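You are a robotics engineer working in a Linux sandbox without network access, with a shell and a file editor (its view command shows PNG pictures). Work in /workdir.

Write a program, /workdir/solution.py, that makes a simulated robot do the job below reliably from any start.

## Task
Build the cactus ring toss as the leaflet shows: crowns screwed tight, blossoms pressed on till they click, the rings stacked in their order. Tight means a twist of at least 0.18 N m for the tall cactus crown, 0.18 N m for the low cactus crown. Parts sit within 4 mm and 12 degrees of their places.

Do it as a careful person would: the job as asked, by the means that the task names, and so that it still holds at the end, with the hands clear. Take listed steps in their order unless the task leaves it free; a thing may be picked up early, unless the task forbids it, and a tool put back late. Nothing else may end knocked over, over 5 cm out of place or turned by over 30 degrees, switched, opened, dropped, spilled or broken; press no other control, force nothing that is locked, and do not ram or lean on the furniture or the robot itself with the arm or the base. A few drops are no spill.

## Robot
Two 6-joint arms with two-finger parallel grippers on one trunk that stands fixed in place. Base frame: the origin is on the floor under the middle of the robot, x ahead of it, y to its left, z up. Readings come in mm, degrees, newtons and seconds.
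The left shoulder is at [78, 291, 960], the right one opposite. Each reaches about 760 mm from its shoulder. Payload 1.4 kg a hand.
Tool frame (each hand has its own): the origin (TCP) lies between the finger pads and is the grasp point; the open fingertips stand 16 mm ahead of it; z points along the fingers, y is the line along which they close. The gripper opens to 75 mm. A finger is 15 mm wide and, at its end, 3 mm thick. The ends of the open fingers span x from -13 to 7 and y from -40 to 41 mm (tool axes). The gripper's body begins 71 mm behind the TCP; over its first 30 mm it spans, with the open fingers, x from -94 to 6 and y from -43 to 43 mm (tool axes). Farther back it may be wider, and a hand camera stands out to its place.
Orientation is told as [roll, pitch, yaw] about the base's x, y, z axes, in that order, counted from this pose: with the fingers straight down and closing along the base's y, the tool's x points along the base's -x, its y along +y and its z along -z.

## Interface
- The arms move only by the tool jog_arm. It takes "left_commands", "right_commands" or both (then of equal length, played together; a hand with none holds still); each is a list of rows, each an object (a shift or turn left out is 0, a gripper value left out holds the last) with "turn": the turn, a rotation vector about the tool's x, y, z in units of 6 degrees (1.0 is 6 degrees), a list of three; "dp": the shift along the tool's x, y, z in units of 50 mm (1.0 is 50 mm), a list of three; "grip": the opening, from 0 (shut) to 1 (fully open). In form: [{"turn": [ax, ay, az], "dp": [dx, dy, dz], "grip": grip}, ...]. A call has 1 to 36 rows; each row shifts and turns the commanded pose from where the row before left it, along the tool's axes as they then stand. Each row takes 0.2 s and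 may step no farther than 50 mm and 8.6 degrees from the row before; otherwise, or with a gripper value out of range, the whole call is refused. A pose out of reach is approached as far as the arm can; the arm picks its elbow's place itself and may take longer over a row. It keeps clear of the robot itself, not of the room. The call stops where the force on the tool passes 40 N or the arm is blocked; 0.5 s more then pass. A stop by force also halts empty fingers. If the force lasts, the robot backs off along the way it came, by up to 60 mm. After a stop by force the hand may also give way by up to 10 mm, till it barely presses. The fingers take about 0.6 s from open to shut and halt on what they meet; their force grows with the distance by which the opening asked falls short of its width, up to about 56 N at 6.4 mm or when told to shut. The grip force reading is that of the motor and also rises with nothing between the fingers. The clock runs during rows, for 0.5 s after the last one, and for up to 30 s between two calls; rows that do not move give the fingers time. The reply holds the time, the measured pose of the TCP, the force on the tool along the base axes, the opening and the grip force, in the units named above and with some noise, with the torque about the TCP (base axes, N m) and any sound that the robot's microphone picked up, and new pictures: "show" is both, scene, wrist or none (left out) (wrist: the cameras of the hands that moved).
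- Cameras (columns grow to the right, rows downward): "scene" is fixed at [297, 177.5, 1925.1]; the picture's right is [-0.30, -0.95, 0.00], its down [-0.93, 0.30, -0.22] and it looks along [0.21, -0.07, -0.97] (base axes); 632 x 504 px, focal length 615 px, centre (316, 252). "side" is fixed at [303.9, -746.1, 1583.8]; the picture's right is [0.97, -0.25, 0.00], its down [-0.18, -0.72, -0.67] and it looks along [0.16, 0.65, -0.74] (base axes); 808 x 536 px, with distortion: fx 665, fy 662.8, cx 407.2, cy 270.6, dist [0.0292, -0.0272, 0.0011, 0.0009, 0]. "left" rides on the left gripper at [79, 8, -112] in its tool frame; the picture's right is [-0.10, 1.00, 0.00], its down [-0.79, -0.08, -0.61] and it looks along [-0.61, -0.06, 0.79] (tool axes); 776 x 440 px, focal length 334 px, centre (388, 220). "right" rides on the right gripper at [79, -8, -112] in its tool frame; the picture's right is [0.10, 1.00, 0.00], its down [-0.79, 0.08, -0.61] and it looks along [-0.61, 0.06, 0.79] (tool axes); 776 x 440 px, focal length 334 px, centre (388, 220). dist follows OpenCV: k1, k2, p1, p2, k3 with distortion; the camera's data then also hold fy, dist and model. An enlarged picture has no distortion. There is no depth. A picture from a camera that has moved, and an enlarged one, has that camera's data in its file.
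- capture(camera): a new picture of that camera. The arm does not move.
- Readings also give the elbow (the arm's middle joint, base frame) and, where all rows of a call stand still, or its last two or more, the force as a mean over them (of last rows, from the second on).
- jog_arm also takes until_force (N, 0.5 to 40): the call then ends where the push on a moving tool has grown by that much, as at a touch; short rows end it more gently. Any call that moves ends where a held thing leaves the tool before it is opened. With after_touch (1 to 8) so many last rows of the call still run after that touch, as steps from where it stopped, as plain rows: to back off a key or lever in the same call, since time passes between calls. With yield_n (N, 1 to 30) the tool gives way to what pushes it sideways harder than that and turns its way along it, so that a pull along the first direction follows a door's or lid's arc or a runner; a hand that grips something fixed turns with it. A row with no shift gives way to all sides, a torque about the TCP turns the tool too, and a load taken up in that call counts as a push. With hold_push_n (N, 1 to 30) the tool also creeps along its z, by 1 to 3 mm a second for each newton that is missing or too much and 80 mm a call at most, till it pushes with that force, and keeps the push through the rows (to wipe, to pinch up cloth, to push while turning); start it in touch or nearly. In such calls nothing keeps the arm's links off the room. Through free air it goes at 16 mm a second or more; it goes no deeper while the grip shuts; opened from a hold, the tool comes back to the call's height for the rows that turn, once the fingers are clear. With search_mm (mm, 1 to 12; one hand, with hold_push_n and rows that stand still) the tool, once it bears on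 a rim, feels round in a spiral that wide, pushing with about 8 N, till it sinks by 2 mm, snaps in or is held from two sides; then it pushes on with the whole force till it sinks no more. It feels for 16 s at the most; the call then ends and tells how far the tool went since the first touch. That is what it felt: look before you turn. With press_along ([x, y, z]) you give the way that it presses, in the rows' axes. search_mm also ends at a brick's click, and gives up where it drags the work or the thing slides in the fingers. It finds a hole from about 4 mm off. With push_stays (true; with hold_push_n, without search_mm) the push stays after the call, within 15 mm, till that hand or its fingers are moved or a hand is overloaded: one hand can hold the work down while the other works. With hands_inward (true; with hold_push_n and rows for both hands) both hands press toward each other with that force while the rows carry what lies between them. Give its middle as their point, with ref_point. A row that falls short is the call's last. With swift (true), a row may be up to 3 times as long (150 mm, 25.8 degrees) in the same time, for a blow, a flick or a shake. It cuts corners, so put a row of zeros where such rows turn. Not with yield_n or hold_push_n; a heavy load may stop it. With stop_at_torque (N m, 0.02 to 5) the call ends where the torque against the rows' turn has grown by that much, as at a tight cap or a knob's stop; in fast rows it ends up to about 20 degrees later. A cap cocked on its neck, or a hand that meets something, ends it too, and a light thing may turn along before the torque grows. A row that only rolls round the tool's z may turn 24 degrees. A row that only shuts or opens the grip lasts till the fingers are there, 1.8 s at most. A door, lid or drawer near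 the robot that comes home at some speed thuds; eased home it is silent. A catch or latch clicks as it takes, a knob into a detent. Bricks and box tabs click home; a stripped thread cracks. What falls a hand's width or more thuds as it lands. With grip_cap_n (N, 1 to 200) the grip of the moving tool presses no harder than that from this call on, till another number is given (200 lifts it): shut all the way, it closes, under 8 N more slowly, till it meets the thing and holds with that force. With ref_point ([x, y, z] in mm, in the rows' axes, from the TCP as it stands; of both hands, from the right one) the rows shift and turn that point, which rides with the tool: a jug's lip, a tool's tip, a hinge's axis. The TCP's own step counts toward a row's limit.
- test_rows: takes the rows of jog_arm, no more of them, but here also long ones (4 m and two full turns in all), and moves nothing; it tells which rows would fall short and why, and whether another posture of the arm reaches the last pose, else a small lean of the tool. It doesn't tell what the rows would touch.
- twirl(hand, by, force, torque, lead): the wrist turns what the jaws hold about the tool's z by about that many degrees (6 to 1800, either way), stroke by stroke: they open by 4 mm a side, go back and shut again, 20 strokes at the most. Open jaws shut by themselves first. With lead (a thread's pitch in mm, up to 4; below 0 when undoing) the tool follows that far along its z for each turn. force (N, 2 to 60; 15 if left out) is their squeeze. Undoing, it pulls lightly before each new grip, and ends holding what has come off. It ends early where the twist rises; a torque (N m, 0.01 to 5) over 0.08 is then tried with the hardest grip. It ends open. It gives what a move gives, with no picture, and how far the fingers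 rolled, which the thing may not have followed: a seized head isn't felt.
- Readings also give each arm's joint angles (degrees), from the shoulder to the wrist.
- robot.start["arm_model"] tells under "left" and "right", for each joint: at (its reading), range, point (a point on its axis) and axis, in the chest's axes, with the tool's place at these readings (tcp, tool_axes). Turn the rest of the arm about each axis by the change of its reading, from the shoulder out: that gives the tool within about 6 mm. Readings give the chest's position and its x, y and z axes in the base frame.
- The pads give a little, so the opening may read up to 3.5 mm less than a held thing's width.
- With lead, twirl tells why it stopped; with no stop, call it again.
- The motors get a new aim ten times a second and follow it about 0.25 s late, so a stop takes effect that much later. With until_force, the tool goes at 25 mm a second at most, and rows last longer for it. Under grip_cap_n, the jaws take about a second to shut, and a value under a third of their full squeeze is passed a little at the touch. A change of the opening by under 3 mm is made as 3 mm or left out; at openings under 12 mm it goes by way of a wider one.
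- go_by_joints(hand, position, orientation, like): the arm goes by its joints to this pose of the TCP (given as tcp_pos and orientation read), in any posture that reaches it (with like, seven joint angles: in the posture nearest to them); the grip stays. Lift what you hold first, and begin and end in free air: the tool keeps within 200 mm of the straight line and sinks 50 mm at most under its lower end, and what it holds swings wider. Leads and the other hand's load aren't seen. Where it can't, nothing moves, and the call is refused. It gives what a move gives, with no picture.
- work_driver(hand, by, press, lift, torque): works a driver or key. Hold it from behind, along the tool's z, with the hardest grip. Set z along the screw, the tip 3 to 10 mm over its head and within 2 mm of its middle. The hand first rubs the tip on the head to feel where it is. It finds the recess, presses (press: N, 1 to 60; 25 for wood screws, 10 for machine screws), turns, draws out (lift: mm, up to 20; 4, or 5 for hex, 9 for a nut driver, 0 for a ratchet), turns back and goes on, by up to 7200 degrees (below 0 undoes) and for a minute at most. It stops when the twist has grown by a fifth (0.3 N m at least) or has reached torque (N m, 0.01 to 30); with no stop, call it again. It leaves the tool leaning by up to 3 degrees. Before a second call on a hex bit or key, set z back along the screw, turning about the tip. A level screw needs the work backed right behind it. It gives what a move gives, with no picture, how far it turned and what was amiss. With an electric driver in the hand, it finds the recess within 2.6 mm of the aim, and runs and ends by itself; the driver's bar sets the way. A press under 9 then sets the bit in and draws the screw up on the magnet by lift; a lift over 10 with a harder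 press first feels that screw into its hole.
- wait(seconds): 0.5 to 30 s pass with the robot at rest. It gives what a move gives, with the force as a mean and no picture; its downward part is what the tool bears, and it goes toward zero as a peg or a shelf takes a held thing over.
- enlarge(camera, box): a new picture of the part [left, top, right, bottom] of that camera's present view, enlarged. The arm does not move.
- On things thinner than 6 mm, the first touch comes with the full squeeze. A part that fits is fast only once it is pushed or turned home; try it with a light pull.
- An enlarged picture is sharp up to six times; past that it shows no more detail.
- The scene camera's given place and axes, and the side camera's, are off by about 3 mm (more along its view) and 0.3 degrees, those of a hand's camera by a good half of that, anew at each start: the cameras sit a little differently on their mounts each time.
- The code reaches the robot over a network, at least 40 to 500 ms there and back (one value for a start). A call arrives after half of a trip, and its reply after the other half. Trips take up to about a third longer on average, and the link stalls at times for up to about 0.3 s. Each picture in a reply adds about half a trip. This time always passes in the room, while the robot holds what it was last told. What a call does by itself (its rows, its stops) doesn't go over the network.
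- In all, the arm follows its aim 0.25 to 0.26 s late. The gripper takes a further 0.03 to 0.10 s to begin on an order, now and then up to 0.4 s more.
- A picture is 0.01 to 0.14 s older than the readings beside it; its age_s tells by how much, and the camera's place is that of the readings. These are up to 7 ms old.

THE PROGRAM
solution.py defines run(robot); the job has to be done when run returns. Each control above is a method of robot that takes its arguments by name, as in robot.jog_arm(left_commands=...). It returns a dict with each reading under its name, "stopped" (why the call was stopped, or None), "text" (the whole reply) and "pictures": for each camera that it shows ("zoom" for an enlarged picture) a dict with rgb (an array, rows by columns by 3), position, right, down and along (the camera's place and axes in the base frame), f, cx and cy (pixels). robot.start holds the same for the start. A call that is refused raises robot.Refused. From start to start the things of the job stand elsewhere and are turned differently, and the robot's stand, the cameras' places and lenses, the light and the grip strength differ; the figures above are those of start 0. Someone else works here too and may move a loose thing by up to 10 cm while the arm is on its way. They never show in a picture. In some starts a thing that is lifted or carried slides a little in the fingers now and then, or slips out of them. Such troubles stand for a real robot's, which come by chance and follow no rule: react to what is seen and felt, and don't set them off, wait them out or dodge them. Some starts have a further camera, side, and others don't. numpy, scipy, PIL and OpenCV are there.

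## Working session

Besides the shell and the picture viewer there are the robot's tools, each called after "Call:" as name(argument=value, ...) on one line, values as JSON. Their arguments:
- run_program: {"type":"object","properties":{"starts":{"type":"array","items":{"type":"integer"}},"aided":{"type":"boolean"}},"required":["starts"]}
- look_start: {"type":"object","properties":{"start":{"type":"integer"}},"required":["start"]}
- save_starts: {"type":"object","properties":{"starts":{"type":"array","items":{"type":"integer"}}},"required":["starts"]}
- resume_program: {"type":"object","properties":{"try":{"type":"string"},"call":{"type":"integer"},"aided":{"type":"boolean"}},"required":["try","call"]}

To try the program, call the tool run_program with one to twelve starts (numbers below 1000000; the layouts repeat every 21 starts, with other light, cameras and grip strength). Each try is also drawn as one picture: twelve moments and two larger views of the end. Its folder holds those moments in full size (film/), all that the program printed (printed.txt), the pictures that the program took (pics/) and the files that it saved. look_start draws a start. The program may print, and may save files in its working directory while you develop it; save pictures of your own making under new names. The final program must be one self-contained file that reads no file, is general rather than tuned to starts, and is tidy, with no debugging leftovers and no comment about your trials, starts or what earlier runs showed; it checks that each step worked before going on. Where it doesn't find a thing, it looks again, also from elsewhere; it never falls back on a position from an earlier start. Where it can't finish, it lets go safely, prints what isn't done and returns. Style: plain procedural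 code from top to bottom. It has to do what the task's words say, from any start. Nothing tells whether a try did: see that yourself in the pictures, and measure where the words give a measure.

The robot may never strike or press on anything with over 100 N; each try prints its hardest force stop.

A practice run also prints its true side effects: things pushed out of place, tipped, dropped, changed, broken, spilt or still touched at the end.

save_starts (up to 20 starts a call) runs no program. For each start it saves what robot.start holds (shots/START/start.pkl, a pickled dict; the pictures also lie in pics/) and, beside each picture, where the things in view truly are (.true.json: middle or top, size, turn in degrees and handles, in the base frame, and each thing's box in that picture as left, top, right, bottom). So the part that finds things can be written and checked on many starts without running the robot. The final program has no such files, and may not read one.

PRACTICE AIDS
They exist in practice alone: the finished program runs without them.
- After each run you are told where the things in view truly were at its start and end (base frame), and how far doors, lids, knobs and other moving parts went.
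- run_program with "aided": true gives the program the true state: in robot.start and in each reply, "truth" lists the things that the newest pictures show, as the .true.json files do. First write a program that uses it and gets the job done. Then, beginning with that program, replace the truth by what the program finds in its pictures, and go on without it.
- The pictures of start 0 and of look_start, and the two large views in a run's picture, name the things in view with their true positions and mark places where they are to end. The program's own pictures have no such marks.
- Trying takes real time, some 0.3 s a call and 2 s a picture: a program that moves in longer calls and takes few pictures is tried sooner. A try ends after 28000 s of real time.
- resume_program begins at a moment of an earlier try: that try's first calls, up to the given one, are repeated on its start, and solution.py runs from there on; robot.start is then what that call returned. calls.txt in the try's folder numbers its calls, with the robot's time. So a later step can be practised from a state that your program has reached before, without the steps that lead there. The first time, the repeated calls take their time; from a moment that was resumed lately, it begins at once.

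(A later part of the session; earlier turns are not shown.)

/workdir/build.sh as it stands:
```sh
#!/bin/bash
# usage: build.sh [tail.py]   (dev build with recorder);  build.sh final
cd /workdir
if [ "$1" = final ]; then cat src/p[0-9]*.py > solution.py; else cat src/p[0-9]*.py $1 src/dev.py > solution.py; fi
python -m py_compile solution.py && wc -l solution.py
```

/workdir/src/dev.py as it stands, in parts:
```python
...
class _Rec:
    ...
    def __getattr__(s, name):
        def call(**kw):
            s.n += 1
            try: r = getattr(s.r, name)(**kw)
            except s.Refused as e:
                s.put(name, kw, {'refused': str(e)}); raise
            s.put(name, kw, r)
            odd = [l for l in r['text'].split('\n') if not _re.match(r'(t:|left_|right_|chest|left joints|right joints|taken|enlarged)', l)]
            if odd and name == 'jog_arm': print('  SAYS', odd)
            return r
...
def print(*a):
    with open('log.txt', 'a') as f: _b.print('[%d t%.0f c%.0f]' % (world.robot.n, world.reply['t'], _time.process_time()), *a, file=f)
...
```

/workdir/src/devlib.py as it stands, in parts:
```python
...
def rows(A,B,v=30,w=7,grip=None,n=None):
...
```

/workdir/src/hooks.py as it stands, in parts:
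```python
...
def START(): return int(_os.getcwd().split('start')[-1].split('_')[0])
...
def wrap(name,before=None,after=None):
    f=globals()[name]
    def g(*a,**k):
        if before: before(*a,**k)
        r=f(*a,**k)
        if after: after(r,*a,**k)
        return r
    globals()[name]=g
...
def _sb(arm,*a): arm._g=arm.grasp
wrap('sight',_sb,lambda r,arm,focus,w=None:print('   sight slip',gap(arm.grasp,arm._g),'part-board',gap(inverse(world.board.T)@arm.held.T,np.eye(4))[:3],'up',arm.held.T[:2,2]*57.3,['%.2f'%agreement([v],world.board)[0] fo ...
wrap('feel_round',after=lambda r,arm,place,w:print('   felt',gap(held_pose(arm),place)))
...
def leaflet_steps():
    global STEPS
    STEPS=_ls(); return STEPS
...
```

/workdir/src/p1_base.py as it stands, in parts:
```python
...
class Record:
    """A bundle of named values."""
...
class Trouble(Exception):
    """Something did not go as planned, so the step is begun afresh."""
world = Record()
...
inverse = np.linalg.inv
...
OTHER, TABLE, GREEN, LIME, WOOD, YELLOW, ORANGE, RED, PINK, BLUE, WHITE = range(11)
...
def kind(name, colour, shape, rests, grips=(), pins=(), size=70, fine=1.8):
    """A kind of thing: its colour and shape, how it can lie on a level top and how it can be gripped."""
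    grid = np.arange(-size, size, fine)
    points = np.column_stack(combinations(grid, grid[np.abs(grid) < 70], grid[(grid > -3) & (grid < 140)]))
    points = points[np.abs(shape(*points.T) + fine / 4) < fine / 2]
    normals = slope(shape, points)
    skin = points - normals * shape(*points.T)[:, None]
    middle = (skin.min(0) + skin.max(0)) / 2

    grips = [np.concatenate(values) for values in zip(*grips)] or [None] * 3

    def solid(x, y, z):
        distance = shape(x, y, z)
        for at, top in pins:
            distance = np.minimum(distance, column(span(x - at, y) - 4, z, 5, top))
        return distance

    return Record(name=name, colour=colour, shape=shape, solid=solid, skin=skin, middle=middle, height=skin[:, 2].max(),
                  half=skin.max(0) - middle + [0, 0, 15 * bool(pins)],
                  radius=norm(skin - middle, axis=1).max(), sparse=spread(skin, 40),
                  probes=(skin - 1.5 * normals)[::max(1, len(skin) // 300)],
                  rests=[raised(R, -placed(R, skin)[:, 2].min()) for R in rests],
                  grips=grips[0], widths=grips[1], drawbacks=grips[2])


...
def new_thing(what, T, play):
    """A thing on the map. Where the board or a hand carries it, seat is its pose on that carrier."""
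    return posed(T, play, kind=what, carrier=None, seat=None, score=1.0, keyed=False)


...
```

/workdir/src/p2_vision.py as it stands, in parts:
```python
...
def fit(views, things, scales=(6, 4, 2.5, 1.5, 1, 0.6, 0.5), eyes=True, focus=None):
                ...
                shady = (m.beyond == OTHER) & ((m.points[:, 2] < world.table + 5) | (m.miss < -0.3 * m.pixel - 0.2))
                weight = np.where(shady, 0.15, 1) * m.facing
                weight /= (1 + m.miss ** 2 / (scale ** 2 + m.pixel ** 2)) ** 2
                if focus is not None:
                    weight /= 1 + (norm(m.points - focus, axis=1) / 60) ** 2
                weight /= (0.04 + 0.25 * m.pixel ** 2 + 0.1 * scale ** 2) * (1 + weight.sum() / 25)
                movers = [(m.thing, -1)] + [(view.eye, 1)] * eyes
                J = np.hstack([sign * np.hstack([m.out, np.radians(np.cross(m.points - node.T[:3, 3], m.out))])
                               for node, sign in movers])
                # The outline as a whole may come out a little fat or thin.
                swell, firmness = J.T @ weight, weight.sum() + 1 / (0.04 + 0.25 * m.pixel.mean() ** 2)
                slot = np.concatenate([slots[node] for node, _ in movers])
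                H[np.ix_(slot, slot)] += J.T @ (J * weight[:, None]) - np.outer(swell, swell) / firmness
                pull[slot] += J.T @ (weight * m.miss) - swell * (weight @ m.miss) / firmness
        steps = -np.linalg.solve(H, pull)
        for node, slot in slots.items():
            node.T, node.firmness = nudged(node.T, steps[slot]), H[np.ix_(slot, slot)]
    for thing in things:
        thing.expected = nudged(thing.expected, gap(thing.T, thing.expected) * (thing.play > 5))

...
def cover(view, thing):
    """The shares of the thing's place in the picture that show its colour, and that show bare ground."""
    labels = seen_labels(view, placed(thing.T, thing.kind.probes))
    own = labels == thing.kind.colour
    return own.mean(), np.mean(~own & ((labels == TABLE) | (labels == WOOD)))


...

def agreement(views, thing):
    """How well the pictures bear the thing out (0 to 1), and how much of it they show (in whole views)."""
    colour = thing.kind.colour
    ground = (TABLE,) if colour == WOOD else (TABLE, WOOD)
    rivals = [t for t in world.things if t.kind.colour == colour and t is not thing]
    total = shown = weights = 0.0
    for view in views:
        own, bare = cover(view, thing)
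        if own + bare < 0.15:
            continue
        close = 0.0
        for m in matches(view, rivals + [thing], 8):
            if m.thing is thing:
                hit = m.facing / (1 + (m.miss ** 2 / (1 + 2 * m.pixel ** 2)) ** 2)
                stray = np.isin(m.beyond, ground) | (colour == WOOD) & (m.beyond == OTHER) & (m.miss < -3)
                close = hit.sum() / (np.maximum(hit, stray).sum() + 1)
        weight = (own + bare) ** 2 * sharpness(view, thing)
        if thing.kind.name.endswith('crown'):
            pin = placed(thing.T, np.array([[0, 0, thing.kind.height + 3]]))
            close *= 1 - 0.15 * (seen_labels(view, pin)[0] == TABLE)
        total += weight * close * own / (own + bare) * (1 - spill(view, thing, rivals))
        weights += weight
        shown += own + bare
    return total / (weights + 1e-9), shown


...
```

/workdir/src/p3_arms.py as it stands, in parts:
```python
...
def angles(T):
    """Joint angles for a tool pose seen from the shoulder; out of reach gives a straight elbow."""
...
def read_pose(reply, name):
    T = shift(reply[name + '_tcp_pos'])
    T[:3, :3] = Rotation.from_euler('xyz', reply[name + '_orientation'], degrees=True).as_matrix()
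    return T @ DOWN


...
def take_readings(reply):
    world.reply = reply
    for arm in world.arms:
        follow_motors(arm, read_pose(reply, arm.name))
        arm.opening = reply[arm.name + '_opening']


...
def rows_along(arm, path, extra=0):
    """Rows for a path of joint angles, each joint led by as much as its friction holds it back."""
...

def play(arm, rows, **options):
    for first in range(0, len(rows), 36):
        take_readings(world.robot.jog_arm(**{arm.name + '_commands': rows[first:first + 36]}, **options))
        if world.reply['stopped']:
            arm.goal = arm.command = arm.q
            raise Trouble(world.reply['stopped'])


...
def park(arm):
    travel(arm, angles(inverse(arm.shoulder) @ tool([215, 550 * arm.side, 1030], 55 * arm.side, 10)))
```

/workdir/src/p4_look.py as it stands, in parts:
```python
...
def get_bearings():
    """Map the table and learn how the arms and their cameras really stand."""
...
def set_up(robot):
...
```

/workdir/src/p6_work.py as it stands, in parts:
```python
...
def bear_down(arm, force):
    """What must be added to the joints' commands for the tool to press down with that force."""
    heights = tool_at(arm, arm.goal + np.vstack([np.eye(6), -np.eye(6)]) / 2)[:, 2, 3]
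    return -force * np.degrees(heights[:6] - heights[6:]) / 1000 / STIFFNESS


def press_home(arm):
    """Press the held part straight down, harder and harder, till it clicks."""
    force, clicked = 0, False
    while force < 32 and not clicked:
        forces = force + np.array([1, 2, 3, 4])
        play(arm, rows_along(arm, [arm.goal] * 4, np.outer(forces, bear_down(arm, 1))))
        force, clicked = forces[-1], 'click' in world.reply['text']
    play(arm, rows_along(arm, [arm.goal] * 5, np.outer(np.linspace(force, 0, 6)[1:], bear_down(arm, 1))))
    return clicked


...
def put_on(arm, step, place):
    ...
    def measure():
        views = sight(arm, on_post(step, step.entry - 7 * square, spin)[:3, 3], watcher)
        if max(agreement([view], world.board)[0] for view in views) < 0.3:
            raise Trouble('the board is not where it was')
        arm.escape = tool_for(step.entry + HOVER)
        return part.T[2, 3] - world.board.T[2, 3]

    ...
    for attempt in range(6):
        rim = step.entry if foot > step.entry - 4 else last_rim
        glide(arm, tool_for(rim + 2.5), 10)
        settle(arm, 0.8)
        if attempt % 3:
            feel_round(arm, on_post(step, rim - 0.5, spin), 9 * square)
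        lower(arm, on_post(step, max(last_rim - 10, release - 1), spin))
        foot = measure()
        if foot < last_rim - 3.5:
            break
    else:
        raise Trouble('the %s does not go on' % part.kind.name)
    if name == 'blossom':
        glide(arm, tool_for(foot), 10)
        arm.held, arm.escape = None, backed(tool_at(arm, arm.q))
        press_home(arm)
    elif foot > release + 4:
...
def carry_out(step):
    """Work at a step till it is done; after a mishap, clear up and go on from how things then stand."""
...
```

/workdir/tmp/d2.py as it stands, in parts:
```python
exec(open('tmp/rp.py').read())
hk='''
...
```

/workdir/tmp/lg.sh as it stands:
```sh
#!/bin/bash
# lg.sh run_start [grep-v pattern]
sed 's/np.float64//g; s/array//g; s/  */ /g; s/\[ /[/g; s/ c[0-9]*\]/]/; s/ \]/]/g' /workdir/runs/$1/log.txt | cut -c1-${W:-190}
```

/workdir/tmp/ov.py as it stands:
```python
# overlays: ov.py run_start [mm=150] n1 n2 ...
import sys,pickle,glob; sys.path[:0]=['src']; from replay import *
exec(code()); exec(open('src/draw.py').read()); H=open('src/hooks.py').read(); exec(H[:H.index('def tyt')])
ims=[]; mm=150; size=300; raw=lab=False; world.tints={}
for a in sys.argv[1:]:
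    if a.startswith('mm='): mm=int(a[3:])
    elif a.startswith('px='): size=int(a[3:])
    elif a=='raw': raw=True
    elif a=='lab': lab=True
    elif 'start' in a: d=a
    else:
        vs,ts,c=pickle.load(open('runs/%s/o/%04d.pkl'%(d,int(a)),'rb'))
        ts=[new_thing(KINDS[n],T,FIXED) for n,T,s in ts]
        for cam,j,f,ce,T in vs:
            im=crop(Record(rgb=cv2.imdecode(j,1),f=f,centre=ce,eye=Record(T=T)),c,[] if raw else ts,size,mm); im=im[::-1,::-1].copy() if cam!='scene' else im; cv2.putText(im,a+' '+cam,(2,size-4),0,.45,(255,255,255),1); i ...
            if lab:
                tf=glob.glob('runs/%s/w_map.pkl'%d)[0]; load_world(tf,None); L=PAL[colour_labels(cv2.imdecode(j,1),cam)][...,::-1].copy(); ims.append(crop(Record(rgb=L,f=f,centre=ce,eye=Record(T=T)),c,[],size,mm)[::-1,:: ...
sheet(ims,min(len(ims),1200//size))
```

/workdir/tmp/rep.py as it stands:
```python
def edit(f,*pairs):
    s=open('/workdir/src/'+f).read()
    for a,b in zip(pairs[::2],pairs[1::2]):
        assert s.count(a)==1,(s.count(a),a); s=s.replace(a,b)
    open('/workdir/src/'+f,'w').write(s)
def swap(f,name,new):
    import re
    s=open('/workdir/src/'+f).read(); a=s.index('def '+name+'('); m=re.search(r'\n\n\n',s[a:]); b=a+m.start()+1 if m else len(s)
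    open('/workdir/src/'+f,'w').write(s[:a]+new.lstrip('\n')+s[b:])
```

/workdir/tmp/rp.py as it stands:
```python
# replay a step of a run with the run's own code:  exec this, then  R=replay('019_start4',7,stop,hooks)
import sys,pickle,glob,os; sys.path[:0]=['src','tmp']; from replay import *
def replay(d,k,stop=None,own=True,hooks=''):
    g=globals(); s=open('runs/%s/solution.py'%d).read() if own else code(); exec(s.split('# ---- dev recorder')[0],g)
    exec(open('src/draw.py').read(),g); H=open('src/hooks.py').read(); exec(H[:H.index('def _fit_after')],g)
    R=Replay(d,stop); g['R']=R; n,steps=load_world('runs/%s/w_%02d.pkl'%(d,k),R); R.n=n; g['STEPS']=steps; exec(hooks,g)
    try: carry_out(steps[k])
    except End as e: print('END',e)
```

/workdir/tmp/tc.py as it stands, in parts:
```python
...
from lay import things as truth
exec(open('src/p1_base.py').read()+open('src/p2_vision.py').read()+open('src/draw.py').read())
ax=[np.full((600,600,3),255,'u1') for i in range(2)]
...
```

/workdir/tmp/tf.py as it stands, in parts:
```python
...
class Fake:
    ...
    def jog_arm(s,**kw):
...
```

```bash
cd /workdir; cat > tmp/e.py <<'E'
exec(open('tmp/rep.py').read())
edit('p1_base.py',"""    return Record(name=name, colour=colour, shape=shape, solid=solid, skin=skin, middle=middle, height=skin[:, 2].max(),
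""","""    return Record(name=name, colour=colour, shape=shape, solid=solid, skin=skin, middle=middle, height=skin[:, 2].max(),
                  round=colour != WOOD and shape is not limb_shape,
""","carrier=None, seat=None, score=1.0, keyed=False)","carrier=None, seat=None, score=1.0)")
edit('p2_vision.py',"""                               for node, sign in movers])
""","""                               for node, sign in movers])
                if m.thing.kind.round:
                    J[:, 3:6] -= np.outer(J[:, 3:6] @ m.thing.T[:3, 2], m.thing.T[:3, 2])
""","def agreement(views, thing):","def agreement(views, thing, glimpse=0.15):","if own + bare < 0.15:","if own + bare < glimpse:")
edit('p3_arms.py',"""def play(arm, rows, **options):
    for first in range(0, len(rows), 36):
        take_readings(world.robot.jog_arm(**{arm.name + '_commands': rows[first:first + 36]}, **options))
        if world.reply['stopped']:
            arm.goal = arm.command = arm.q
            raise Trouble(world.reply['stopped'])
""","""def start_afresh(arm):
    \"\"\"The robot has made the arm's measured pose its command.\"\"\"
    arm.goal = arm.command = angles(inverse(arm.shoulder) @ read_pose(world.reply, arm.name))


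def play(arm, rows, **options):
    for first in range(0, len(rows), 36):
        take_readings(world.robot.jog_arm(**{arm.name + '_commands': rows[first:first + 36]}, **options))
        if world.reply['stopped']:
            for each in world.arms:
                start_afresh(each)
            raise Trouble(world.reply['stopped'])
""","""        arm.goal = arm.command = arm.q
        raise Trouble('the %s arm did not""","""        here = {name: world.reply[arm.name + '_' + reading] for name, reading in
                (('position', 'tcp_pos'), ('orientation', 'orientation'), ('like', 'joint angles'))}
        start_afresh(arm)
        take_readings(world.robot.go_by_joints(hand=arm.name, **here))
        raise Trouble('the %s arm did not""")
swap('p6_work.py','press_home','''
def press_home(arm):
    """Press the held part straight down, harder each time, till it is heard to snap on."""
    swell = np.r_[np.arange(1, 11), 10, 10, 10, np.arange(9, -1, -1)] / 10
    for force in range(15, 34, 3):
        play(arm, rows_along(arm, [arm.goal] * len(swell), np.outer(swell, bear_down(arm, force))))
        if any(sound in world.reply['text'] for sound in ('snap', 'click')):
            return True
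    return False
''')
edit('p6_work.py',"agreement([view], world.board)[0] for view in views) < 0.3","agreement([view], world.board, 0.01)[0] for view in views) < 0.3",
"if foot < last_rim - 3.5:","if foot < last_rim - (2 if name == 'blossom' else 3.5):")
E
python tmp/e.py; sed -i "s/agreement(\[v\],world.board)\[0\]/agreement([v],world.board,.01)[0]/" src/hooks.py; sed -i "s/if odd and name == 'jog_arm'/odd = [l for l in odd if not l.startswith('stops so')]\n            if odd and name == 'jog_arm'/" src/dev.py
cat > tmp/x.py <<'E'
exec(open('tmp/rp.py').read())
H='''
wrap('sight',after=lambda r,arm,f,w=None:print([(v.camera,agreement([v],world.board,.01),cover(v,world.board)) for v in r]))
'''
replay('020_start3',0,66,own=False,hooks=H)
replay('020_start10',6,84,own=False,hooks=H)
E
python tmp/x.py
```

```text
[('left', (np.float64(0.9420489201900015), np.float64(0.11589403973509933)), (np.float64(0.11589403973509933), np.float64(0.0))), ('right', (np.float64(0.9795263538311257), np.float64(0.056291390728476824)), (np.float64(0.056291390728476824), np.float64(0.0)))]
END stop at 66
[('right', (np.float64(0.7472462779655005), np.float64(0.04966887417218543)), (np.float64(0.04966887417218543), np.float64(0.0)))]
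[('left', (0.0, 0.0), (np.float64(0.009933774834437087), np.float64(0.0))), ('right', (np.float64(0.9792155719888535), np.float64(0.03642384105960265)), (np.float64(0.03642384105960265), np.float64(0.0)))]
END stop at 84
```

```bash
cd /workdir; sed -i "s/world.board, 0.01)/world.board, 0.002)/" src/p6_work.py; sed -i "s/world.board,.01)/world.board,.002)/" src/hooks.py
cat > src/t_part.py <<'E'


def run(robot):
    set_up(robot)
    steps = leaflet_steps()
    get_bearings()
    for k in {3: [0, 1, 2, 3, 4, 5], 14: [0, 1, 2, 3, 4, 5], 15: [0, 1, 2, 3, 4, 5], 10: [6, 8]}.get(START(), range(15)):
        carry_out(steps[k])
        if not steps[k].done:
            break
    for arm in world.arms:
        park(arm)
PATIENCE = 2
E
./build.sh src/t_part.py
```

```text
1927 solution.py
```

Call:
run_program(starts=[3,10,14,15])

```text
start 3: the program ran to its end; ended at 379 s after 190 calls; force stops 0; side effects: toss arm1 is still touched; picture: runs/022_start3/film.png
truly, at the start (base frame, mm): game board middle [613.0, 40.0, 795.0], turned -96.0 degrees; long trunk piece middle [457.0, 105.0, 740.0], turned 102.0 degrees; cactus arm middle [665.0, 290.0, 746.0], turned 71.0 degrees; short trunk piece middle [476.0, -75.0, 731.0], turned -152.0 degrees; cactus arm middle [321.0, 281.0, 734.0], turned 49.0 degrees; long trunk piece middle [361.0, 38.0, 740.0], turned 152.0 degrees; cactus arm middle [723.0, 348.0, 746.0], turned -67.0 degrees; barrel cactus middle [378.0, 114.0, 752.0], turned -114.0 degrees; toss ring middle [431.0, -315.0, 725.0], turned -17.0 degrees; toss ring middle [550.0, -263.0, 725.0], turned 159.0 degrees; toss ring middle [469.0, -152.0, 725.0], turned -69.0 degrees; toss ring middle [653.0, -404.0, 725.0],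 turned 85.0 degrees; tall cactus crown middle [374.0, -162.0, 737.0], turned -36.0 degrees; cactus blossom middle [353.0, -43.0, 727.0], turned -129.0 degrees; low cactus crown middle [459.0, 34.0, 737.0], turned -18.0 degrees; cactus blossom middle [481.0, 187.0, 727.0], turned 92.0 degrees
truly, at the end (base frame, mm): game board middle [613.0, 40.0, 795.0], turned -96.0 degrees; long trunk piece middle [623.0, 145.0, 764.0], turned 86.0 degrees; cactus arm middle [659.0, 291.0, 785.0], turned 73.0 degrees; short trunk piece middle [476.0, -75.0, 731.0], turned -152.0 degrees; cactus arm middle [369.0, 175.0, 734.0], turned 118.0 degrees; long trunk piece middle [612.0, 24.0, 764.0], turned 175.0 degrees; cactus arm middle [-160.0, 129.0, 60.0], turned 92.0 degrees; barrel cactus middle [378.0, 114.0, 752.0], turned -114.0 degrees; toss ring middle [431.0, -315.0, 725.0], turned -17.0 degrees; toss ring middle [550.0, -263.0, 725.0], turned 159.0 degrees; toss ring middle [469.0, -152.0, 725.0], turned -69.0 degrees; toss ring middle [653.0, -404.0, 725.0], turned 85.0 degrees; tall cactus crown middle [374.0, -162.0, 737.0], turned -36.0 degrees; cactus blossom middle [353.0, -43.0, 727.0], turned -129.0 degrees; low cactus crown middle [459.0, 34.0, 737.0], turned -18.0 degrees; cactus blossom middle [481.0, 187.0, 727.0], turned 92.0 degrees
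5, 550 * arm.side, 1030], 55 * arm.side, 10)))
    ~~~~~~^^^^^^^^^^^^^^^^^^^^^^^^^^^^^^^^^^^^^^^^^^^^^^^^^^^^^^^^^^^^^^^^^^^^^^^^^^^^^^^^^^^^^^^^^^^
  File "solution.py", line 1004, in travel
    raise Trouble('no free way for the %s arm' % arm.name)
<run_path>.Trouble: no free way for the left arm

[190 t378 c99] END 0 1 2FAIL!!!

start 10: the program ran to its end; ended at 1138 s after 452 calls; force stops 0; side effects: none; picture: runs/022_start10/film.png
truly, at the start (base frame, mm): game board middle [533.0, 18.0, 795.0], turned -90.0 degrees; long trunk piece middle [374.0, -28.0, 740.0], turned 89.0 degrees; cactus arm middle [622.0, 298.0, 734.0], turned 77.0 degrees; short trunk piece middle [296.0, 268.0, 731.0], turned 91.0 degrees; cactus arm middle [475.0, 273.0, 763.0], turned -90.0 degrees; long trunk piece middle [245.0, -268.0, 740.0], turned 5.0 degrees; cactus arm middle [424.0, 467.0, 734.0], turned -19.0 degrees; barrel cactus middle [553.0, 390.0, 752.0], turned 159.0 degrees; toss ring middle [493.0, -228.0, 725.0], turned -171.0 degrees; toss ring middle [367.0, -256.0, 725.0], turned -29.0 degrees; toss ring middle [555.0, -415.0, 725.0], turned -94.0 degrees; toss ring middle [375.0, -355.0, 725.0], turned -56.0 degrees; tall cactus crown middle [360.0, -171.0, 737.0], turned 84.0 degrees; cactus blossom middle [393.0, 160.0, 727.0], turned -103.0 degrees; low cactus crown middle [260.0, -19.0, 737.0], turned -104.0 degrees; cactus blossom middle [430.0, 48.0, 727.0], turned -98.0 degrees
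truly, at the end (base frame, mm): game board middle [479.0, 61.0, 795.0], turned -106.0 degrees; long trunk piece middle [371.0, -27.0, 740.0], turned 89.0 degrees; cactus arm middle [622.0, 298.0, 734.0], turned 77.0 degrees; short trunk piece middle [296.0, 268.0, 731.0], turned 91.0 degrees; cactus arm middle [471.0, 297.0, 763.0], turned -85.0 degrees; long trunk piece middle [245.0, -268.0, 740.0], turned 5.0 degrees; cactus arm middle [424.0, 467.0, 734.0], turned -19.0 degrees; barrel cactus middle [553.0, 390.0, 752.0], turned 159.0 degrees; toss ring middle [493.0, -228.0, 725.0], turned -171.0 degrees; toss ring middle [367.0, -256.0, 725.0], turned -29.0 degrees; toss ring middle [555.0, -415.0, 725.0], turned -94.0 degrees; toss ring middle [375.0, -355.0, 725.0], turned -56.0 degrees; tall cactus crown middle [507.0, 162.0, 890.0], turned 171.0 degrees; cactus blossom middle [393.0, 160.0, 727.0], turned -103.0 degrees; low cactus crown middle [260.0, -19.0, 737.0], turned -104.0 degrees; cactus blossom middle [401.0, 61.0, 727.0], turned -105.0 degrees
[452 t1138 c99] END 6FAIL!!!

start 14: the program ran to its end; ended at 334 s after 181 calls; force stops 0; side effects: toss arm3 is still touched; picture: runs/022_start14/film.png
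truly, at the start (base frame, mm): game board middle [489.0, -131.0, 795.0], turned -87.0 degrees; long trunk piece middle [302.0, -41.0, 740.0], turned 67.0 degrees; cactus arm middle [210.0, 134.0, 734.0], turned 70.0 degrees; short trunk piece middle [271.0, -123.0, 731.0], turned 108.0 degrees; cactus arm middle [384.0, 116.0, 739.0], turned 77.0 degrees; long trunk piece middle [354.0, -144.0, 740.0], turned 10.0 degrees; cactus arm middle [286.0, 224.0, 734.0], turned -83.0 degrees; barrel cactus middle [681.0, 108.0, 752.0], turned -159.0 degrees; toss ring middle [415.0, -498.0, 725.0], turned 41.0 degrees; toss ring middle [338.0, -269.0, 725.0], turned -84.0 degrees; toss ring middle [502.0, -397.0, 725.0], turned -14.0 degrees; toss ring middle [335.0, -401.0, 725.0], turned -142.0 degrees; tall cactus crown middle [253.0, 40.0, 737.0], turned -9.0 degrees; cactus blossom middle [579.0, -405.0, 727.0], turned 6.0 degrees; low cactus crown middle [364.0, 30.0, 737.0], turned -140.0 degrees; cactus blossom middle [412.0, -386.0, 727.0], turned -175.0 degrees
truly, at the end (base frame, mm): game board middle [489.0, -131.0, 795.0], turned -87.0 degrees; long trunk piece middle [489.0, -146.0, 764.0], turned 4.0 degrees; cactus arm middle [210.0, 134.0, 734.0], turned 70.0 degrees; short trunk piece middle [271.0, -123.0, 731.0], turned 108.0 degrees; cactus arm middle [384.0, 116.0, 739.0], turned 77.0 degrees; long trunk piece middle [483.0, -26.0, 764.0], turned 6.0 degrees; cactus arm middle [205.0, 565.0, 1018.0], turned -125.0 degrees; barrel cactus middle [681.0, 108.0, 752.0], turned -159.0 degrees; toss ring middle [415.0, -498.0, 725.0], turned 41.0 degrees; toss ring middle [338.0, -269.0, 725.0], turned -84.0 degrees; toss ring middle [502.0, -397.0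, 725.0], turned -14.0 degrees; toss ring middle [335.0, -401.0, 725.0], turned -142.0 degrees; tall cactus crown middle [253.0, 40.0, 737.0], turned -9.0 degrees; cactus blossom middle [579.0, -405.0, 727.0], turned 6.0 degrees; low cactus crown middle [364.0, 30.0, 737.0], turned -140.0 degrees; cactus blossom middle [412.0, -386.0, 727.0], turned -175.0 degrees
[181 t334 c81] END 0 1 2FAIL!!!

start 15: the program ran to its end; ended at 383 s after 172 calls; force stops 0; side effects: none; picture: runs/022_start15/film.png
truly, at the start (base frame, mm): game board middle [555.0, 30.0, 795.0], turned -90.0 degrees; long trunk piece middle [386.0, 46.0, 740.0], turned -73.0 degrees; cactus arm middle [259.0, 307.0, 734.0], turned -59.0 degrees; short trunk piece middle [326.0, 134.0, 731.0], turned 24.0 degrees; cactus arm middle [407.0, 258.0, 748.0], turned 178.0 degrees; long trunk piece middle [744.0, -301.0, 740.0], turned -153.0 degrees; cactus arm middle [409.0, 199.0, 745.0], turned 19.0 degrees; barrel cactus middle [363.0, 322.0, 752.0], turned -7.0 degrees; toss ring middle [569.0, -217.0, 725.0], turned -93.0 degrees; toss ring middle [349.0, -44.0, 725.0], turned -86.0 degrees; toss ring middle [432.0, -381.0, 725.0], turned 54.0 degrees; toss ring middle [580.0, -378.0, 725.0], turned -28.0 degrees; tall cactus crown middle [431.0, -80.0, 737.0], turned 36.0 degrees; cactus blossom middle [362.0, -150.0, 727.0], turned 28.0 degrees; low cactus crown middle [446.0, -230.0, 737.0], turned -90.0 degrees; cactus blossom middle [352.0, -238.0, 727.0], turned -32.0 degrees
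truly, at the end (base frame, mm): game board middle [532.0, 28.0, 795.0], turned -87.0 degrees; long trunk piece middle [468.0, 244.0, 742.0], turned -143.0 degrees; cactus arm middle [259.0, 307.0, 734.0], turned -59.0 degrees; short trunk piece middle [326.0, 134.0, 731.0], turned 24.0 degrees; cactus arm middle [406.0, 259.0, 748.0], turned 178.0 degrees; long trunk piece middle [744.0, -301.0, 740.0], turned -153.0 degrees; cactus arm middle [409.0, 200.0, 745.0], turned 19.0 degrees; barrel cactus middle [363.0, 322.0, 752.0], turned -7.0 degrees; toss ring middle [569.0, -217.0, 725.0], turned -93.0 degrees; toss ring middle [349.0, -44.0, 725.0], turned -86.0 degrees; toss ring middle [432.0, -381.0, 725.0], turned 54.0 degrees; toss ring middle [580.0, -378.0, 725.0], turned -28.0 degrees; tall cactus crown middle [431.0, -80.0, 737.0], turned 36.0 degrees; cactus blossom middle [362.0, -150.0, 727.0], turned 28.0 degrees; low cactus crown middle [446.0, -230.0, 737.0], turned -90.0 degrees; cactus blossom middle [352.0, -238.0, 727.0], turned -32.0 degrees
[172 t381 c69] END 0FAIL!!!
```

```bash
cd /workdir; for s in 3 14; do echo == $s; tmp/lg.sh 022_start$s | grep -v "fit eyes" | grep -v '^ ' | head -70; done
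```

```text
== 3
[20 t10] survey 18 things 17 board (([611.3, 43.]), (84.5)) [('rack', (0.65)), ('cactus arm', (0.61)), ('cactus arm', (0.55))]
[50 t89] BEARINGS table 731.8 (([-0.5, 0.3, -0.4, 1.8, -0.9, -1.3]), ([4.3, -1.9, 6.3, -0.1, -1. , 0.])) (([-0.3, 0.1, -0.9, 5.3, -0.8, -2.7]), ([16.5, -4.1, 5.3, -0.3, -0.5, 0.]))
[50 t89] STEP 0 long trunk
[51 t89] survey 1 things 17 board (([611.6, 35.5]), (-95.6)) []
[52 t89] hole [359.3 33.7 751.8] -31.8 yaw -28.1
[53 t89] hole [455.3 101.3 751.8] 10.2 yaw 11.6
[53 t89] take left long trunk [455.3 101.3 751.8] y-3 t46 s1 -> GOAL [621.9 140.5 767.8] y-21 t48 s-0 cost 4.8
[60 t138] held 32.9
[65 t150] sight slip [-0.4 0.4 -0.7 -0.5 -2.1 0.6] part-board [-106. 0.1 166.8] up [-2.1 -0.1] ['0.96', '0.99']
[68 t153] sight slip [0. -0.1 -0.7 0.8 -0.7 -0.8] part-board [-106. -1.9 155.4] up [-0.1 1.3] ['0.96', '0.97']
[79 t165] lower to 126.0 True lag [-0.3 -0.1 -0.2 0.1 0.2 -0.2] F [1.2, -0.3, 1.3]
[81 t165] sight slip [-0. 0.1 -0. -0.5 0.3 0.5] part-board [-105.4 -0.3 125.2] up [0.3 -0.8] ['0.96', '0.98']
[87 t172] lower to 36.0 True lag [0.3 0.1 0.1 -0.1 0.2 -0.2] F [0.6, 0.9, 1.1]
[91 t175] seated long trunk [0.7 -0.4 0. -0.9 -1.9 0.] 0.72
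[91 t175] STEP 1 long trunk
[95 t192] survey 1 things 17 board (([611.7, 36.]), (-95.6)) [('long trunk', (0.72))]
[96 t192] hole [359.3 33.7 751.8] -1.0 yaw -27.8
[96 t192] take left long trunk [359.3 33.7 751.8] y-44 t35 s-1 -> GOAL [610.2 21.1 756.8] y-21 t36 s-0 cost 4.1
[104 t211] held 32.9
[108 t221] sight slip [-1.6 0.6 -2.1 -0.6 -1.6 0.4] part-board [13.3 1.8 121.9] up [-2. -0.3] ['0.98', '0.79']
[111 t224] sight slip [0.4 0.1 -0.4 -0.2 1.3 0.1] part-board [14.4 -1.1 108.4] up [1.1 -0.7] ['0.96', '0.80']
[121 t235] lower to 78.0 True lag [0.3 0.4 0.5 0.1 -0.1 -0.1] F [0.2, 0.4, 1.9]
[123 t235] sight slip [-0.4 -0.1 0.6 -0.7 -0.9 0.5] part-board [15. 0.5 78.4] up [-1.1 -0.6] ['0.97', '0.69']
[126 t239] lower to 25.0 False lag [0.6 -0.2 21.9 0.1 -0.1 0.1] F [-5.4, 2.6, 3.5]
[130 t243] seated long trunk [0.8 -1.1 -0.2 -0.4 -0.2 0.] 0.65
[130 t243] STEP 2 cactus arm
[133 t258] survey 1 things 17 board (([611.6, 36.]), (-95.5)) [('long trunk', (0.72)), ('long trunk', (0.65))]
[135 t258] take left cactus arm [319.6 278.1 745.4] y-42 t48 s-0 -> stage [421.7 184.2 736.7] y-121 t42 s-12 cost 10.2
[142 t278] held 19.2
[144 t286] sight slip [-0.6 -0.4 -0.3 1. -0.2 0.2] part-board [-130.1 -202.2 50.4] up [-10.6 7.8] 
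[151 t297] survey 2 things 17 board (([611.6, 35.9]), (-95.6)) [('long trunk', (0.72)), ('long trunk', (0.65))]
[152 t297] take left cactus arm [723.4 344.3 757.9] y34 t55 s16 -> stage [295.5 269.1 736.7] y-89 t39 s12 cost 10.5
[160 t319] held 19.4
[163 t330] sight slip [-1.2 0.7 -0.9 0.1 -0.6 -0.7] part-board [-200.9 -341.8 49.7] up [12. 4.3] 
[167 t335] SAYS ['heard: thud, thud']
[171 t341] survey 3 things 16 board (([611.6, 35.9]), (-95.6)) [('long trunk', (0.72)), ('long trunk', (0.65))]
[173 t341] take left cactus arm [367.6 171.2 746.] y28 t47 s0 -> stage [302. 260.1 736.7] y143 t42 s-12 cost 10.7
[174 t349] cactus arm: no free way for the left arm
[176 t349] survey 2 things 16 board (([611.6, 35.9]), (-95.6)) [('long trunk', (0.72)), ('long trunk', (0.65))]
[178 t349] take left cactus arm [665.4 286.6 757.9] y-18 t37 s1 -> stage [371.3 296.2 748.5] y6 t36 s0 cost 11.5
[179 t357] cactus arm: no free way for the left arm
[181 t357] survey 2 things 16 board (([611.6, 36.]), (-95.5)) [('long trunk', (0.72)), ('long trunk', (0.65))]
[183 t357] take left cactus arm [665.4 286.6 757.9] y-8 t37 s8 -> stage [371.3 296.2 748.5] y16 t37 s7 cost 13.1
[190 t378] held 19.2
[190 t378] cactus arm: no free way for the left arm
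[190 t378] Traceback (most recent call last):
<run_path>.Trouble: no free way for the left arm

[190 t378] END 0 1 2FAIL!!!
== 14
[14 t10] survey 12 things 17 board (([497.6, -127.2]), (92.9)) []
[44 t78] BEARINGS table 725.0 (([-0.1, 0.5, -0.4, 0.7, -0. , -1.2]), ([14.4, -1.1, 2.1, -0. , -1.3, 0.])) (([-0. , -0.1, -1.4, -1.2, -0.4, 1.7]), ([1.4, -6. , -1. , -0.1, -1. , 0.]))
[44 t78] STEP 0 long trunk
[45 t78] survey 1 things 17 board (([504.2, -133.8]), (-86.8)) []
[46 t78] hole [367.6 -146.4 745.] 11.5 yaw 10.0
[47 t78] hole [315.5 -43.8 745.] -6.7 yaw -23.5
[47 t78] take left long trunk [367.6 -146.4 745.] y-34 t55 s1 -> GOAL [498.3 -28.5 750.1] y-42 t54 s0 cost 4.7
[54 t125] held 33.3
[58 t134] sight slip [-0.3 -0.4 0.8 0.8 0.3 -1.1] part-board [-106.1 -0.7 165.5] up [1.1 0.4] ['0.91', '0.97']
[61 t137] sight slip [-0.3 0. 0.7 -0.4 -0. 0.5] part-board [-105.4 -1.2 154.7] up [-0.4 -0.5] ['0.87', '0.97']
[71 t147] lower to 126.1 False lag [2. -0.3 9.7 -0.4 -0.4 0.3] F [-0.6, 0.8, 4.9]
[73 t147] sight slip [0.5 -0.2 -0.7 0.4 1.5 -0.5] part-board [-105.3 0.7 136.1] up [1.2 -0.2] ['0.93', '0.96']
[79 t158] felt [-0.3 -0.3 -6.7 0.2 0.1 -0.2]
[80 t159] lower to 126.1 True lag [-0.2 -0.2 0.1 0.2 0.1 -0.2] F [0.4, 0.9, 2.3]
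[82 t159] sight slip [0.1 0.1 0.2 -0.6 0.8 0.9] part-board [-105.6 -0.2 125.2] up [0.1 -1.6] ['0.88', '0.96']
[89 t167] lower to 25.1 True lag [0.8 -0.5 0.6 0. -0.2 -0.2] F [-0.6, 1.3, 3.2]
[93 t170] seated long trunk [0.3 -0.6 0.6 -1. -1. 0.] 0.82
[93 t170] STEP 1 long trunk
[96 t183] survey 1 things 17 board (([504.2, -133.4]), (-86.7)) []
[97 t183] hole [315.5 -43.8 745.] 3.0 yaw -23.2
[97 t183] take right long trunk [315.5 -43.8 745.] y51 t37 s-1 -> GOAL [505. -148.4 750.] y-12 t36 s0 cost 4.2
[106 t202] held 33.0
[110 t214] sight slip [-1.1 0.8 0.7 -0. 0. 0.] part-board [12.2 3.6 116.4] up [0.1 0.3] ['0.98', '0.92']
[113 t216] sight slip [0. -0.2 0.3 0.4 -0.2 -0.3] part-board [15.1 -1.5 106.3] up [0.1 0.5] ['0.96', '0.94']
[124 t227] lower to 78.0 True lag [0.9 1.2 0.6 0.2 -0.2 0.1] F [0.7, -0.6, 1.1]
[126 t227] sight slip [0.2 0.1 -0.7 -0.4 0.4 0.3] part-board [14.2 -0.6 79.8] up [0.1 -0.8] ['0.98', '0.95']
[130 t232] lower to 25.0 True lag [2.2 1.2 1.3 0.4 -0.3 0.1] F [3.0, 0.8, 1.5]
[134 t235] seated long trunk [-0.2 -0.7 0.2 -1. -0.6 0.] 0.67
[134 t235] STEP 2 cactus arm
[137 t250] survey 1 things 17 board (([504.2, -133.3]), (-86.7)) [('long trunk', (0.67))]
[140 t250] take left cactus arm [299.3 221.1 739.2] y115 t3 s1 -> stage [358.5 -117.2 741.7] y-36 t2 s0 cost 10.3
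[149 t272] cactus arm: the fingers did not close on the cactus arm
[154 t280] survey 2 things 17 board (([504.1, -133.4]), (-86.8)) [('long trunk', (0.67))]
[156 t280] take left cactus arm [298.2 220.9 738.9] y-90 t3 s1 -> stage [318.5 82.8 741.7] y144 t4 s0 cost 12.2
[165 t301] cactus arm: the fingers did not close on the cactus arm
[170 t309] survey 2 things 17 board (([504.2, -133.3]), (-86.8)) [('long trunk', (0.67))]
[172 t309] take left cactus arm [299. 220.6 738.9] y112 t3 s1 -> stage [358.5 -117.2 741.7] y-36 t2 s0 cost 11.8
[180 t329] cactus arm: the fingers did not close on the cactus arm
[181 t334] END 0 1 2FAIL!!!
```

```bash
cd /workdir; for s in 10 15; do echo == $s; tmp/lg.sh 022_start$s | grep -v "fit eyes" | grep -v '^ ' | sed 's/stroke \([0-9.]*\) \([0-9]*\) twist/S \1 \2/' | cut -c1-150 | awk '/ S /{printf "%s ", $4"/"$5"/"$6"/"$8$10; next}{print}' | head -70; done; python tmp/ov.py mm=160 022_start14 144 022_start3 156 163; cp tmp/a.png tmp/b.png; ls runs/022_start3/o runs/022_start14/o | tr '\n' ' '
```

```text
== 10
[19 t10] survey 17 things 17 board (([523.7, 16.1]), (89.7)) [('board', (0.75)), ('short trunk', (0.64)), ('cactus arm', (0.78)), ('tall crown', (0.79
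[49 t92] BEARINGS table 725.8 (([0.2, 1. , -0.3, -0.1, 2. , 1.8]), ([-8. , -0.3, 5. , 0.1, -1.5, 0.])) (([-0.4, 0.1, -0.5, 1.2, 0.2, 0.9]), ([-8.9, -3
[49 t92] STEP 6 tall crown
[51 t92] survey 2 things 17 board (([526.4, 13.2]), (-90.4)) [('cactus arm', (0.51))]
[52 t92] take right tall crown [354. -176. 742.4] y-9 t18 s-0 -> stage [283. 168.8 742.4] y84 t18 s0 cost 7.1
[60 t144] held 33.5
[62 t150] sight slip [-1. -0.6 -1.2 0.1 2.5 0.4] part-board [-151.6 -242.5 62.2] up [-6.6 -56.9] 
[71 t168] survey 3 things 17 board (([526.3, 13.2]), (-90.4)) [('cactus arm', (0.46))]
[71 t168] take left tall crown [272.5 139.2 742.] y85 t31 s-0 -> GOAL [526.9 118.7 867.3] y-15 t60 s-0 cost 3.8
[80 t193] held 32.9
[84 t208] sight slip [1.1 0.6 -1.4 -0.2 1.2 0.4] part-board [-106.5 -3.8 166.6] up [1.7 -1.2] ['0.94', '0.96']
[87 t211] sight slip [0. 0.1 0. -0.1 0.2 0.2] part-board [-105. -2.2 153.6] up [0.8 -0.6] ['0.96', '0.98']
[94 t220] lower to 140.5 True lag [-0.2 0.9 1.1 -0. -0. 0.1] F [-3.3, 1.3, 4.1]
[96 t220] sight slip [-0. -0.1 0. 0.1 -0. -0.1] part-board [-105.4 -0.1 142.2] up [0. 0.1] ['0.95', '0.97']
[100 t226] seated tall crown [-0.1 0.1 2.3 -0.1 -0.3 -0.] 0.94
[104 t241] survey 2 things 17 board (([525.9, 13.6]), (-90.3)) [('cactus arm', (0.5))]
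[104 t241] strokes left y35 t36 s0 80.0
80.0/16/0.13/-89.5[(142.7)] 80.0/16/0.12/-89.5[(142.7)] 80.0/16/0.17/-89.5[(142.7)] 80.0/16/0.11/-89.5[(142.7)] 80.0/16/0.13/-89.5[(142.7)] 80.0/16/0.12/-89.8[(142.4)] 80.0/16/0.16/-89.8[(142.4)] 80.0/16/0.17/-89.8[(142.4)] 80.0/16/0.11/-89.8[(142.4)] 80.0/16/0.13/-89.8[(142.4)] 80.0/16/0.14/-90.1[(140.9)] 80.0/16/0.14/-90.1[(140.9)] 80.0/16/0.08/-90.1[(140.9)] 80.0/16/0.18/-90.1[(140.9)] 80.0/16/0.14/-90.1[(140.9)] 80.0/16/0.18/-90.7[(139.5)] 80.0/16/0.19/-90.7[(139.5)] 80.0/16/0.24/-90.7[(139.5)] 80.0/16/0.19/-90.7[(139.5)] 12/24/0.15/-91.0[(139.5)] 12/28/0.17/-90.9[(139.3)] 12/34/0.18/-90.8[(139.3)] 12/40/0.23/-90.7[(139.4)] [226 t554] tall crown: the tall crown is not tight yet
[230 t570] survey 1 things 17 board (([517.8, 24.]), (-90.7)) [('cactus arm', (0.5))]
[230 t570] strokes left y30 t36 s0 80.0
80.0/16/0.3/-89.9[(139.0)] 80.0/16/0.25/-89.9[(139.0)] 80.0/16/0.12/-89.9[(139.0)] 80.0/16/0.16/-89.9[(139.0)] 80.0/16/0.17/-89.9[(139.0)] 80.0/16/0.21/-91.3[(139.2)] 80.0/16/0.16/-91.3[(139.2)] 80.0/16/0.15/-91.3[(139.2)] 80.0/16/0.16/-91.3[(139.2)] 80.0/16/0.16/-91.3[(139.2)] 80.0/16/0.2/-93.5[(138.7)] 80.0/16/0.15/-93.5[(138.7)] 80.0/16/0.23/-93.5[(138.7)] 80.0/16/0.15/-93.5[(138.7)] 80.0/16/0.17/-93.5[(138.7)] 80.0/16/0.24/-95.7[(138.8)] 80.0/16/0.17/-95.7[(138.8)] 80.0/16/0.15/-95.7[(138.8)] 80.0/16/0.23/-95.7[(138.8)] 12/24/0.15/-102.4[(139.2)] 12/28/0.21/-102.9[(139.1)] 12/34/0.17/-102.9[(139.3)] 12/40/0.29/-102.9[(139.1)] [351 t874] tall crown: the tall crown is not tight yet
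[356 t887] survey 3 things 17 board (([480.4, 45.9]), (-102.8)) [('yellow blossom', (0.53)), ('cactus arm', (0.5)), ('cactus arm', (0.75))]
[356 t887] strokes left y25 t36 s0 85.0
85.0/16/0.14/-102.0[(138.8)] 85.0/16/0.18/-102.0[(138.8)] 85.0/16/0.15/-102.0[(138.8)] 85.0/16/0.23/-102.0[(138.8)] 85.0/16/0.17/-102.0[(138.8)] 85.0/16/0.12/-104.9[(138.7)] 85.0/16/0.16/-104.9[(138.7)] 85.0/16/0.19/-104.9[(138.7)] 85.0/16/0.2/-104.9[(138.7)] 85.0/16/0.27/-104.9[(138.7)] 85.0/16/0.2/-106.4[(138.6)] 85.0/16/0.15/-106.4[(138.6)] 85.0/16/0.33/-106.4[(138.6)] 12/24/0.13/-106.4[(138.3)] 12/28/0.15/-106.8[(138.5)] 12/34/0.19/-106.6[(138.4)] 12/40/0.19/-106.5[(138.2)] [450 t1124] tall crown: the tall crown is not tight yet
[452 t1138] END 6FAIL!!!
== 15
[14 t10] survey 12 things 17 board (([556.9, 27.]), (90.1)) []
[44 t87] BEARINGS table 716.8 (([0.1, 0.5, -0.6, 5. , 1.2, -1.3]), ([20.8, -0. , -11.1, 0.1, -1.3, 0.])) (([0.1, 0.6, -0.4, -1.8, 0.1, 2.5]), ([-6.1, 
[44 t87] STEP 0 long trunk
[45 t87] survey 1 things 17 board (([561.2, 25.9]), (-89.7)) [('rack', (0.77)), ('yellow blossom', (0.78))]
[46 t87] hole [389.7 41.4 736.8] 19.5 yaw 17.4
[47 t87] hole [751.3 -306.7 736.8] 24.2 yaw 27.7
[47 t87] take right long trunk [389.7 41.4 736.8] y62 t55 s-0 -> GOAL [560.6 131.4 741.8] y45 t54 s0 cost 4.7
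[54 t138] held 33.2
[58 t147] sight slip [-1. 0.8 -0.9 -0.3 -1.2 0.4] part-board [-108.9 -2.5 167.8] up [-0.4 -0.6] ['0.92', '0.87']
[61 t150] sight slip [-0.5 0.1 1.6 -0.5 -0.5 0.7] part-board [-107.9 -2.6 155.5] up [0.4 -1.1] ['0.93', '0.87']
[71 t162] lower to 126.0 False lag [0.6 1.5 10.4 0.2 -0.4 0.2] F [-0.8, -2.0, 3.1]
[73 t162] sight slip [-0.1 0.4 0.1 -0.5 0.3 0.6] part-board [-106.7 -0.4 135.7] up [0.4 -0.5] ['0.97', '0.84']
[77 t174] felt [-0.7 0. -17.8 -0.2 0.3 -0.1]
[78 t175] lower to 126.0 True lag [-0.6 0.1 -6.8 -0.2 0.3 -0.1] F [-6.3, -6.2, -2.9]
[80 t175] sight slip [0.1 -0.2 0.1 -0.2 -0.6 0.3] part-board [-105.7 -0.6 118.9] up [0.2 -0.5] ['0.97', '0.85']
[81 t177] lower to 25.0 False lag [0.1 0.8 93.5 0.2 -0.2 -0.1] F [2.1, 1.0, 3.0]
[85 t181] long trunk: the long trunk did not stay on
[90 t198] survey 2 things 17 board (([560.8, 25.9]), (-89.6)) [('rack', (0.77)), ('yellow blossom', (0.78)), ('long trunk', (0.51))]
[91 t198] hole [751.3 -306.7 736.8] -0.5 yaw 27.6
[91 t198] hole [559.2 131.9 763.8] 0.0 yaw -1.4
[91 t198] take right long trunk [559.2 131.9 763.8] y46 t65 s3 -> GOAL [560.1 131.4 752.8] y45 t54 s0 cost 7.1
[99 t223] held 33.6
[103 t230] sight slip [4.7 0.2 -1.4 0.5 6.2 -0.8] part-board [-96.3 1.2 163.5] up [3.7 4.8] ['0.81', '0.24']
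[106 t234] sight slip [1.2 -0.2 -0.7 0.2 2.4 -0.2] part-board [-105.6 -1.4 154.1] up [1.7 2.5] ['0.85', '0.25']
[111 t241] lower to 125.9 False lag [2.7 1.6 29.3 0.7 -0.6 -0.1] F [5.6, 3.2, 2.4]
[113 t241] sight slip [0. -0.1 0.7 0.1 0.8 -0.2] part-board [-106.3 3.2 153.3] up [-0.1 -0.4] ['0.83', '0.21']
[123 t276] felt [4.1 2.5 2.3 0.7 -0.7 -0.2]
[124 t277] lower to 126.0 False lag [4.4 2.7 25.1 0.9 -1. -0.2] F [3.0, 2.5, 2.1]
[126 t277] sight slip [3.4 0. -4.4 -0.4 5.6 1.] part-board [-104.2 -1. 147.4] up [4.1 2.1] ['0.79', '0.27']
[136 t313] felt [3.1 3.3 -0.2 0.7 -0.3 -0.2]
[137 t314] lower to 126.0 False lag [3.6 3.8 22.7 1.2 -0.9 -0.1] F [3.1, 2.7, 2.1]
[139 t314] sight slip [2.6 0.2 -3.3 -0.2 6.8 0.7] part-board [-107.8 0.5 143.6] up [4.9 2.5] ['0.65', '0.23']
[144 t323] lower to 126.0 False lag [3.4 3. 20.3 1.3 -1.3 -0.1] F [-2.0, -2.1, 2.8]
[146 t323] sight slip [1.1 0.1 -2.2 -0.2 4. 0.9] part-board [-109.4 1.4 143.5] up [2.4 0.4] ['0.65', '0.21']
[155 t354] felt [0.8 -0.5 -23.8 -0.2 0.4 0.2]
[159 t358] lower to 126.0 True lag [0.7 -0.3 -4. -0.1 0.3 0.1] F [3.1, 1.7, -2.0]
[161 t358] sight slip [-0.2 0.5 1.7 -0.3 -3.1 2.2] part-board [-106.3 14.2 122.2] up [-1. -3.5] ['0.93', '0.13']
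[162 t361] lower to 36.0 False lag [5.4 1.3 84.8 0.8 -1.3 -0.8] F [5.3, 3.8, -1.4]
[166 t364] long trunk: the long trunk did not stay on
[171 t381] survey 2 things 17 board (([537.9, 24.3]), (-86.1)) [('rack', (0.77)), ('yellow blossom', (0.78))]
[172 t381] hole [751.4 -306.6 736.8] -1.6 yaw 27.4
[172 t381] long trunk: no way to take the long trunk to its place
[172 t381] END 0FAIL!!!
runs/022_start14/o: 0050.pkl 0058.pkl 0061.pkl 0073.pkl 0082.pkl 0093.pkl 0100.pkl 0110.pkl 0113.pkl 0126.pkl 0134.pkl 0143.pkl 0159.pkl 0175.pkl  runs/022_start3/o: 0056.pkl 0065.pkl 0068.pkl 0081.pkl 0091.pkl 0099.pkl 0108.pkl 0111.pkl 0123.pkl 0130.pkl 0138.pkl 0144.pkl 0155.pkl 0163.pkl 0186.pkl Traceback (most recent call last):
  File "/workdir/tmp/ov.py", line 12, in <module>
    vs,ts,c=pickle.load(open('runs/%s/o/%04d.pkl'%(d,int(a)),'rb'))
                        ~~~~^^^^^^^^^^^^^^^^^^^^^^^^^^^^^^^^^^^^^^
FileNotFoundError: [Errno 2] No such file or directory: 'runs/022_start14/o/0144.pkl'
```

```bash
cd /workdir; python tmp/ov.py mm=170 022_start15 85 103 113 022_start3 130
```

```text
(no output)
```

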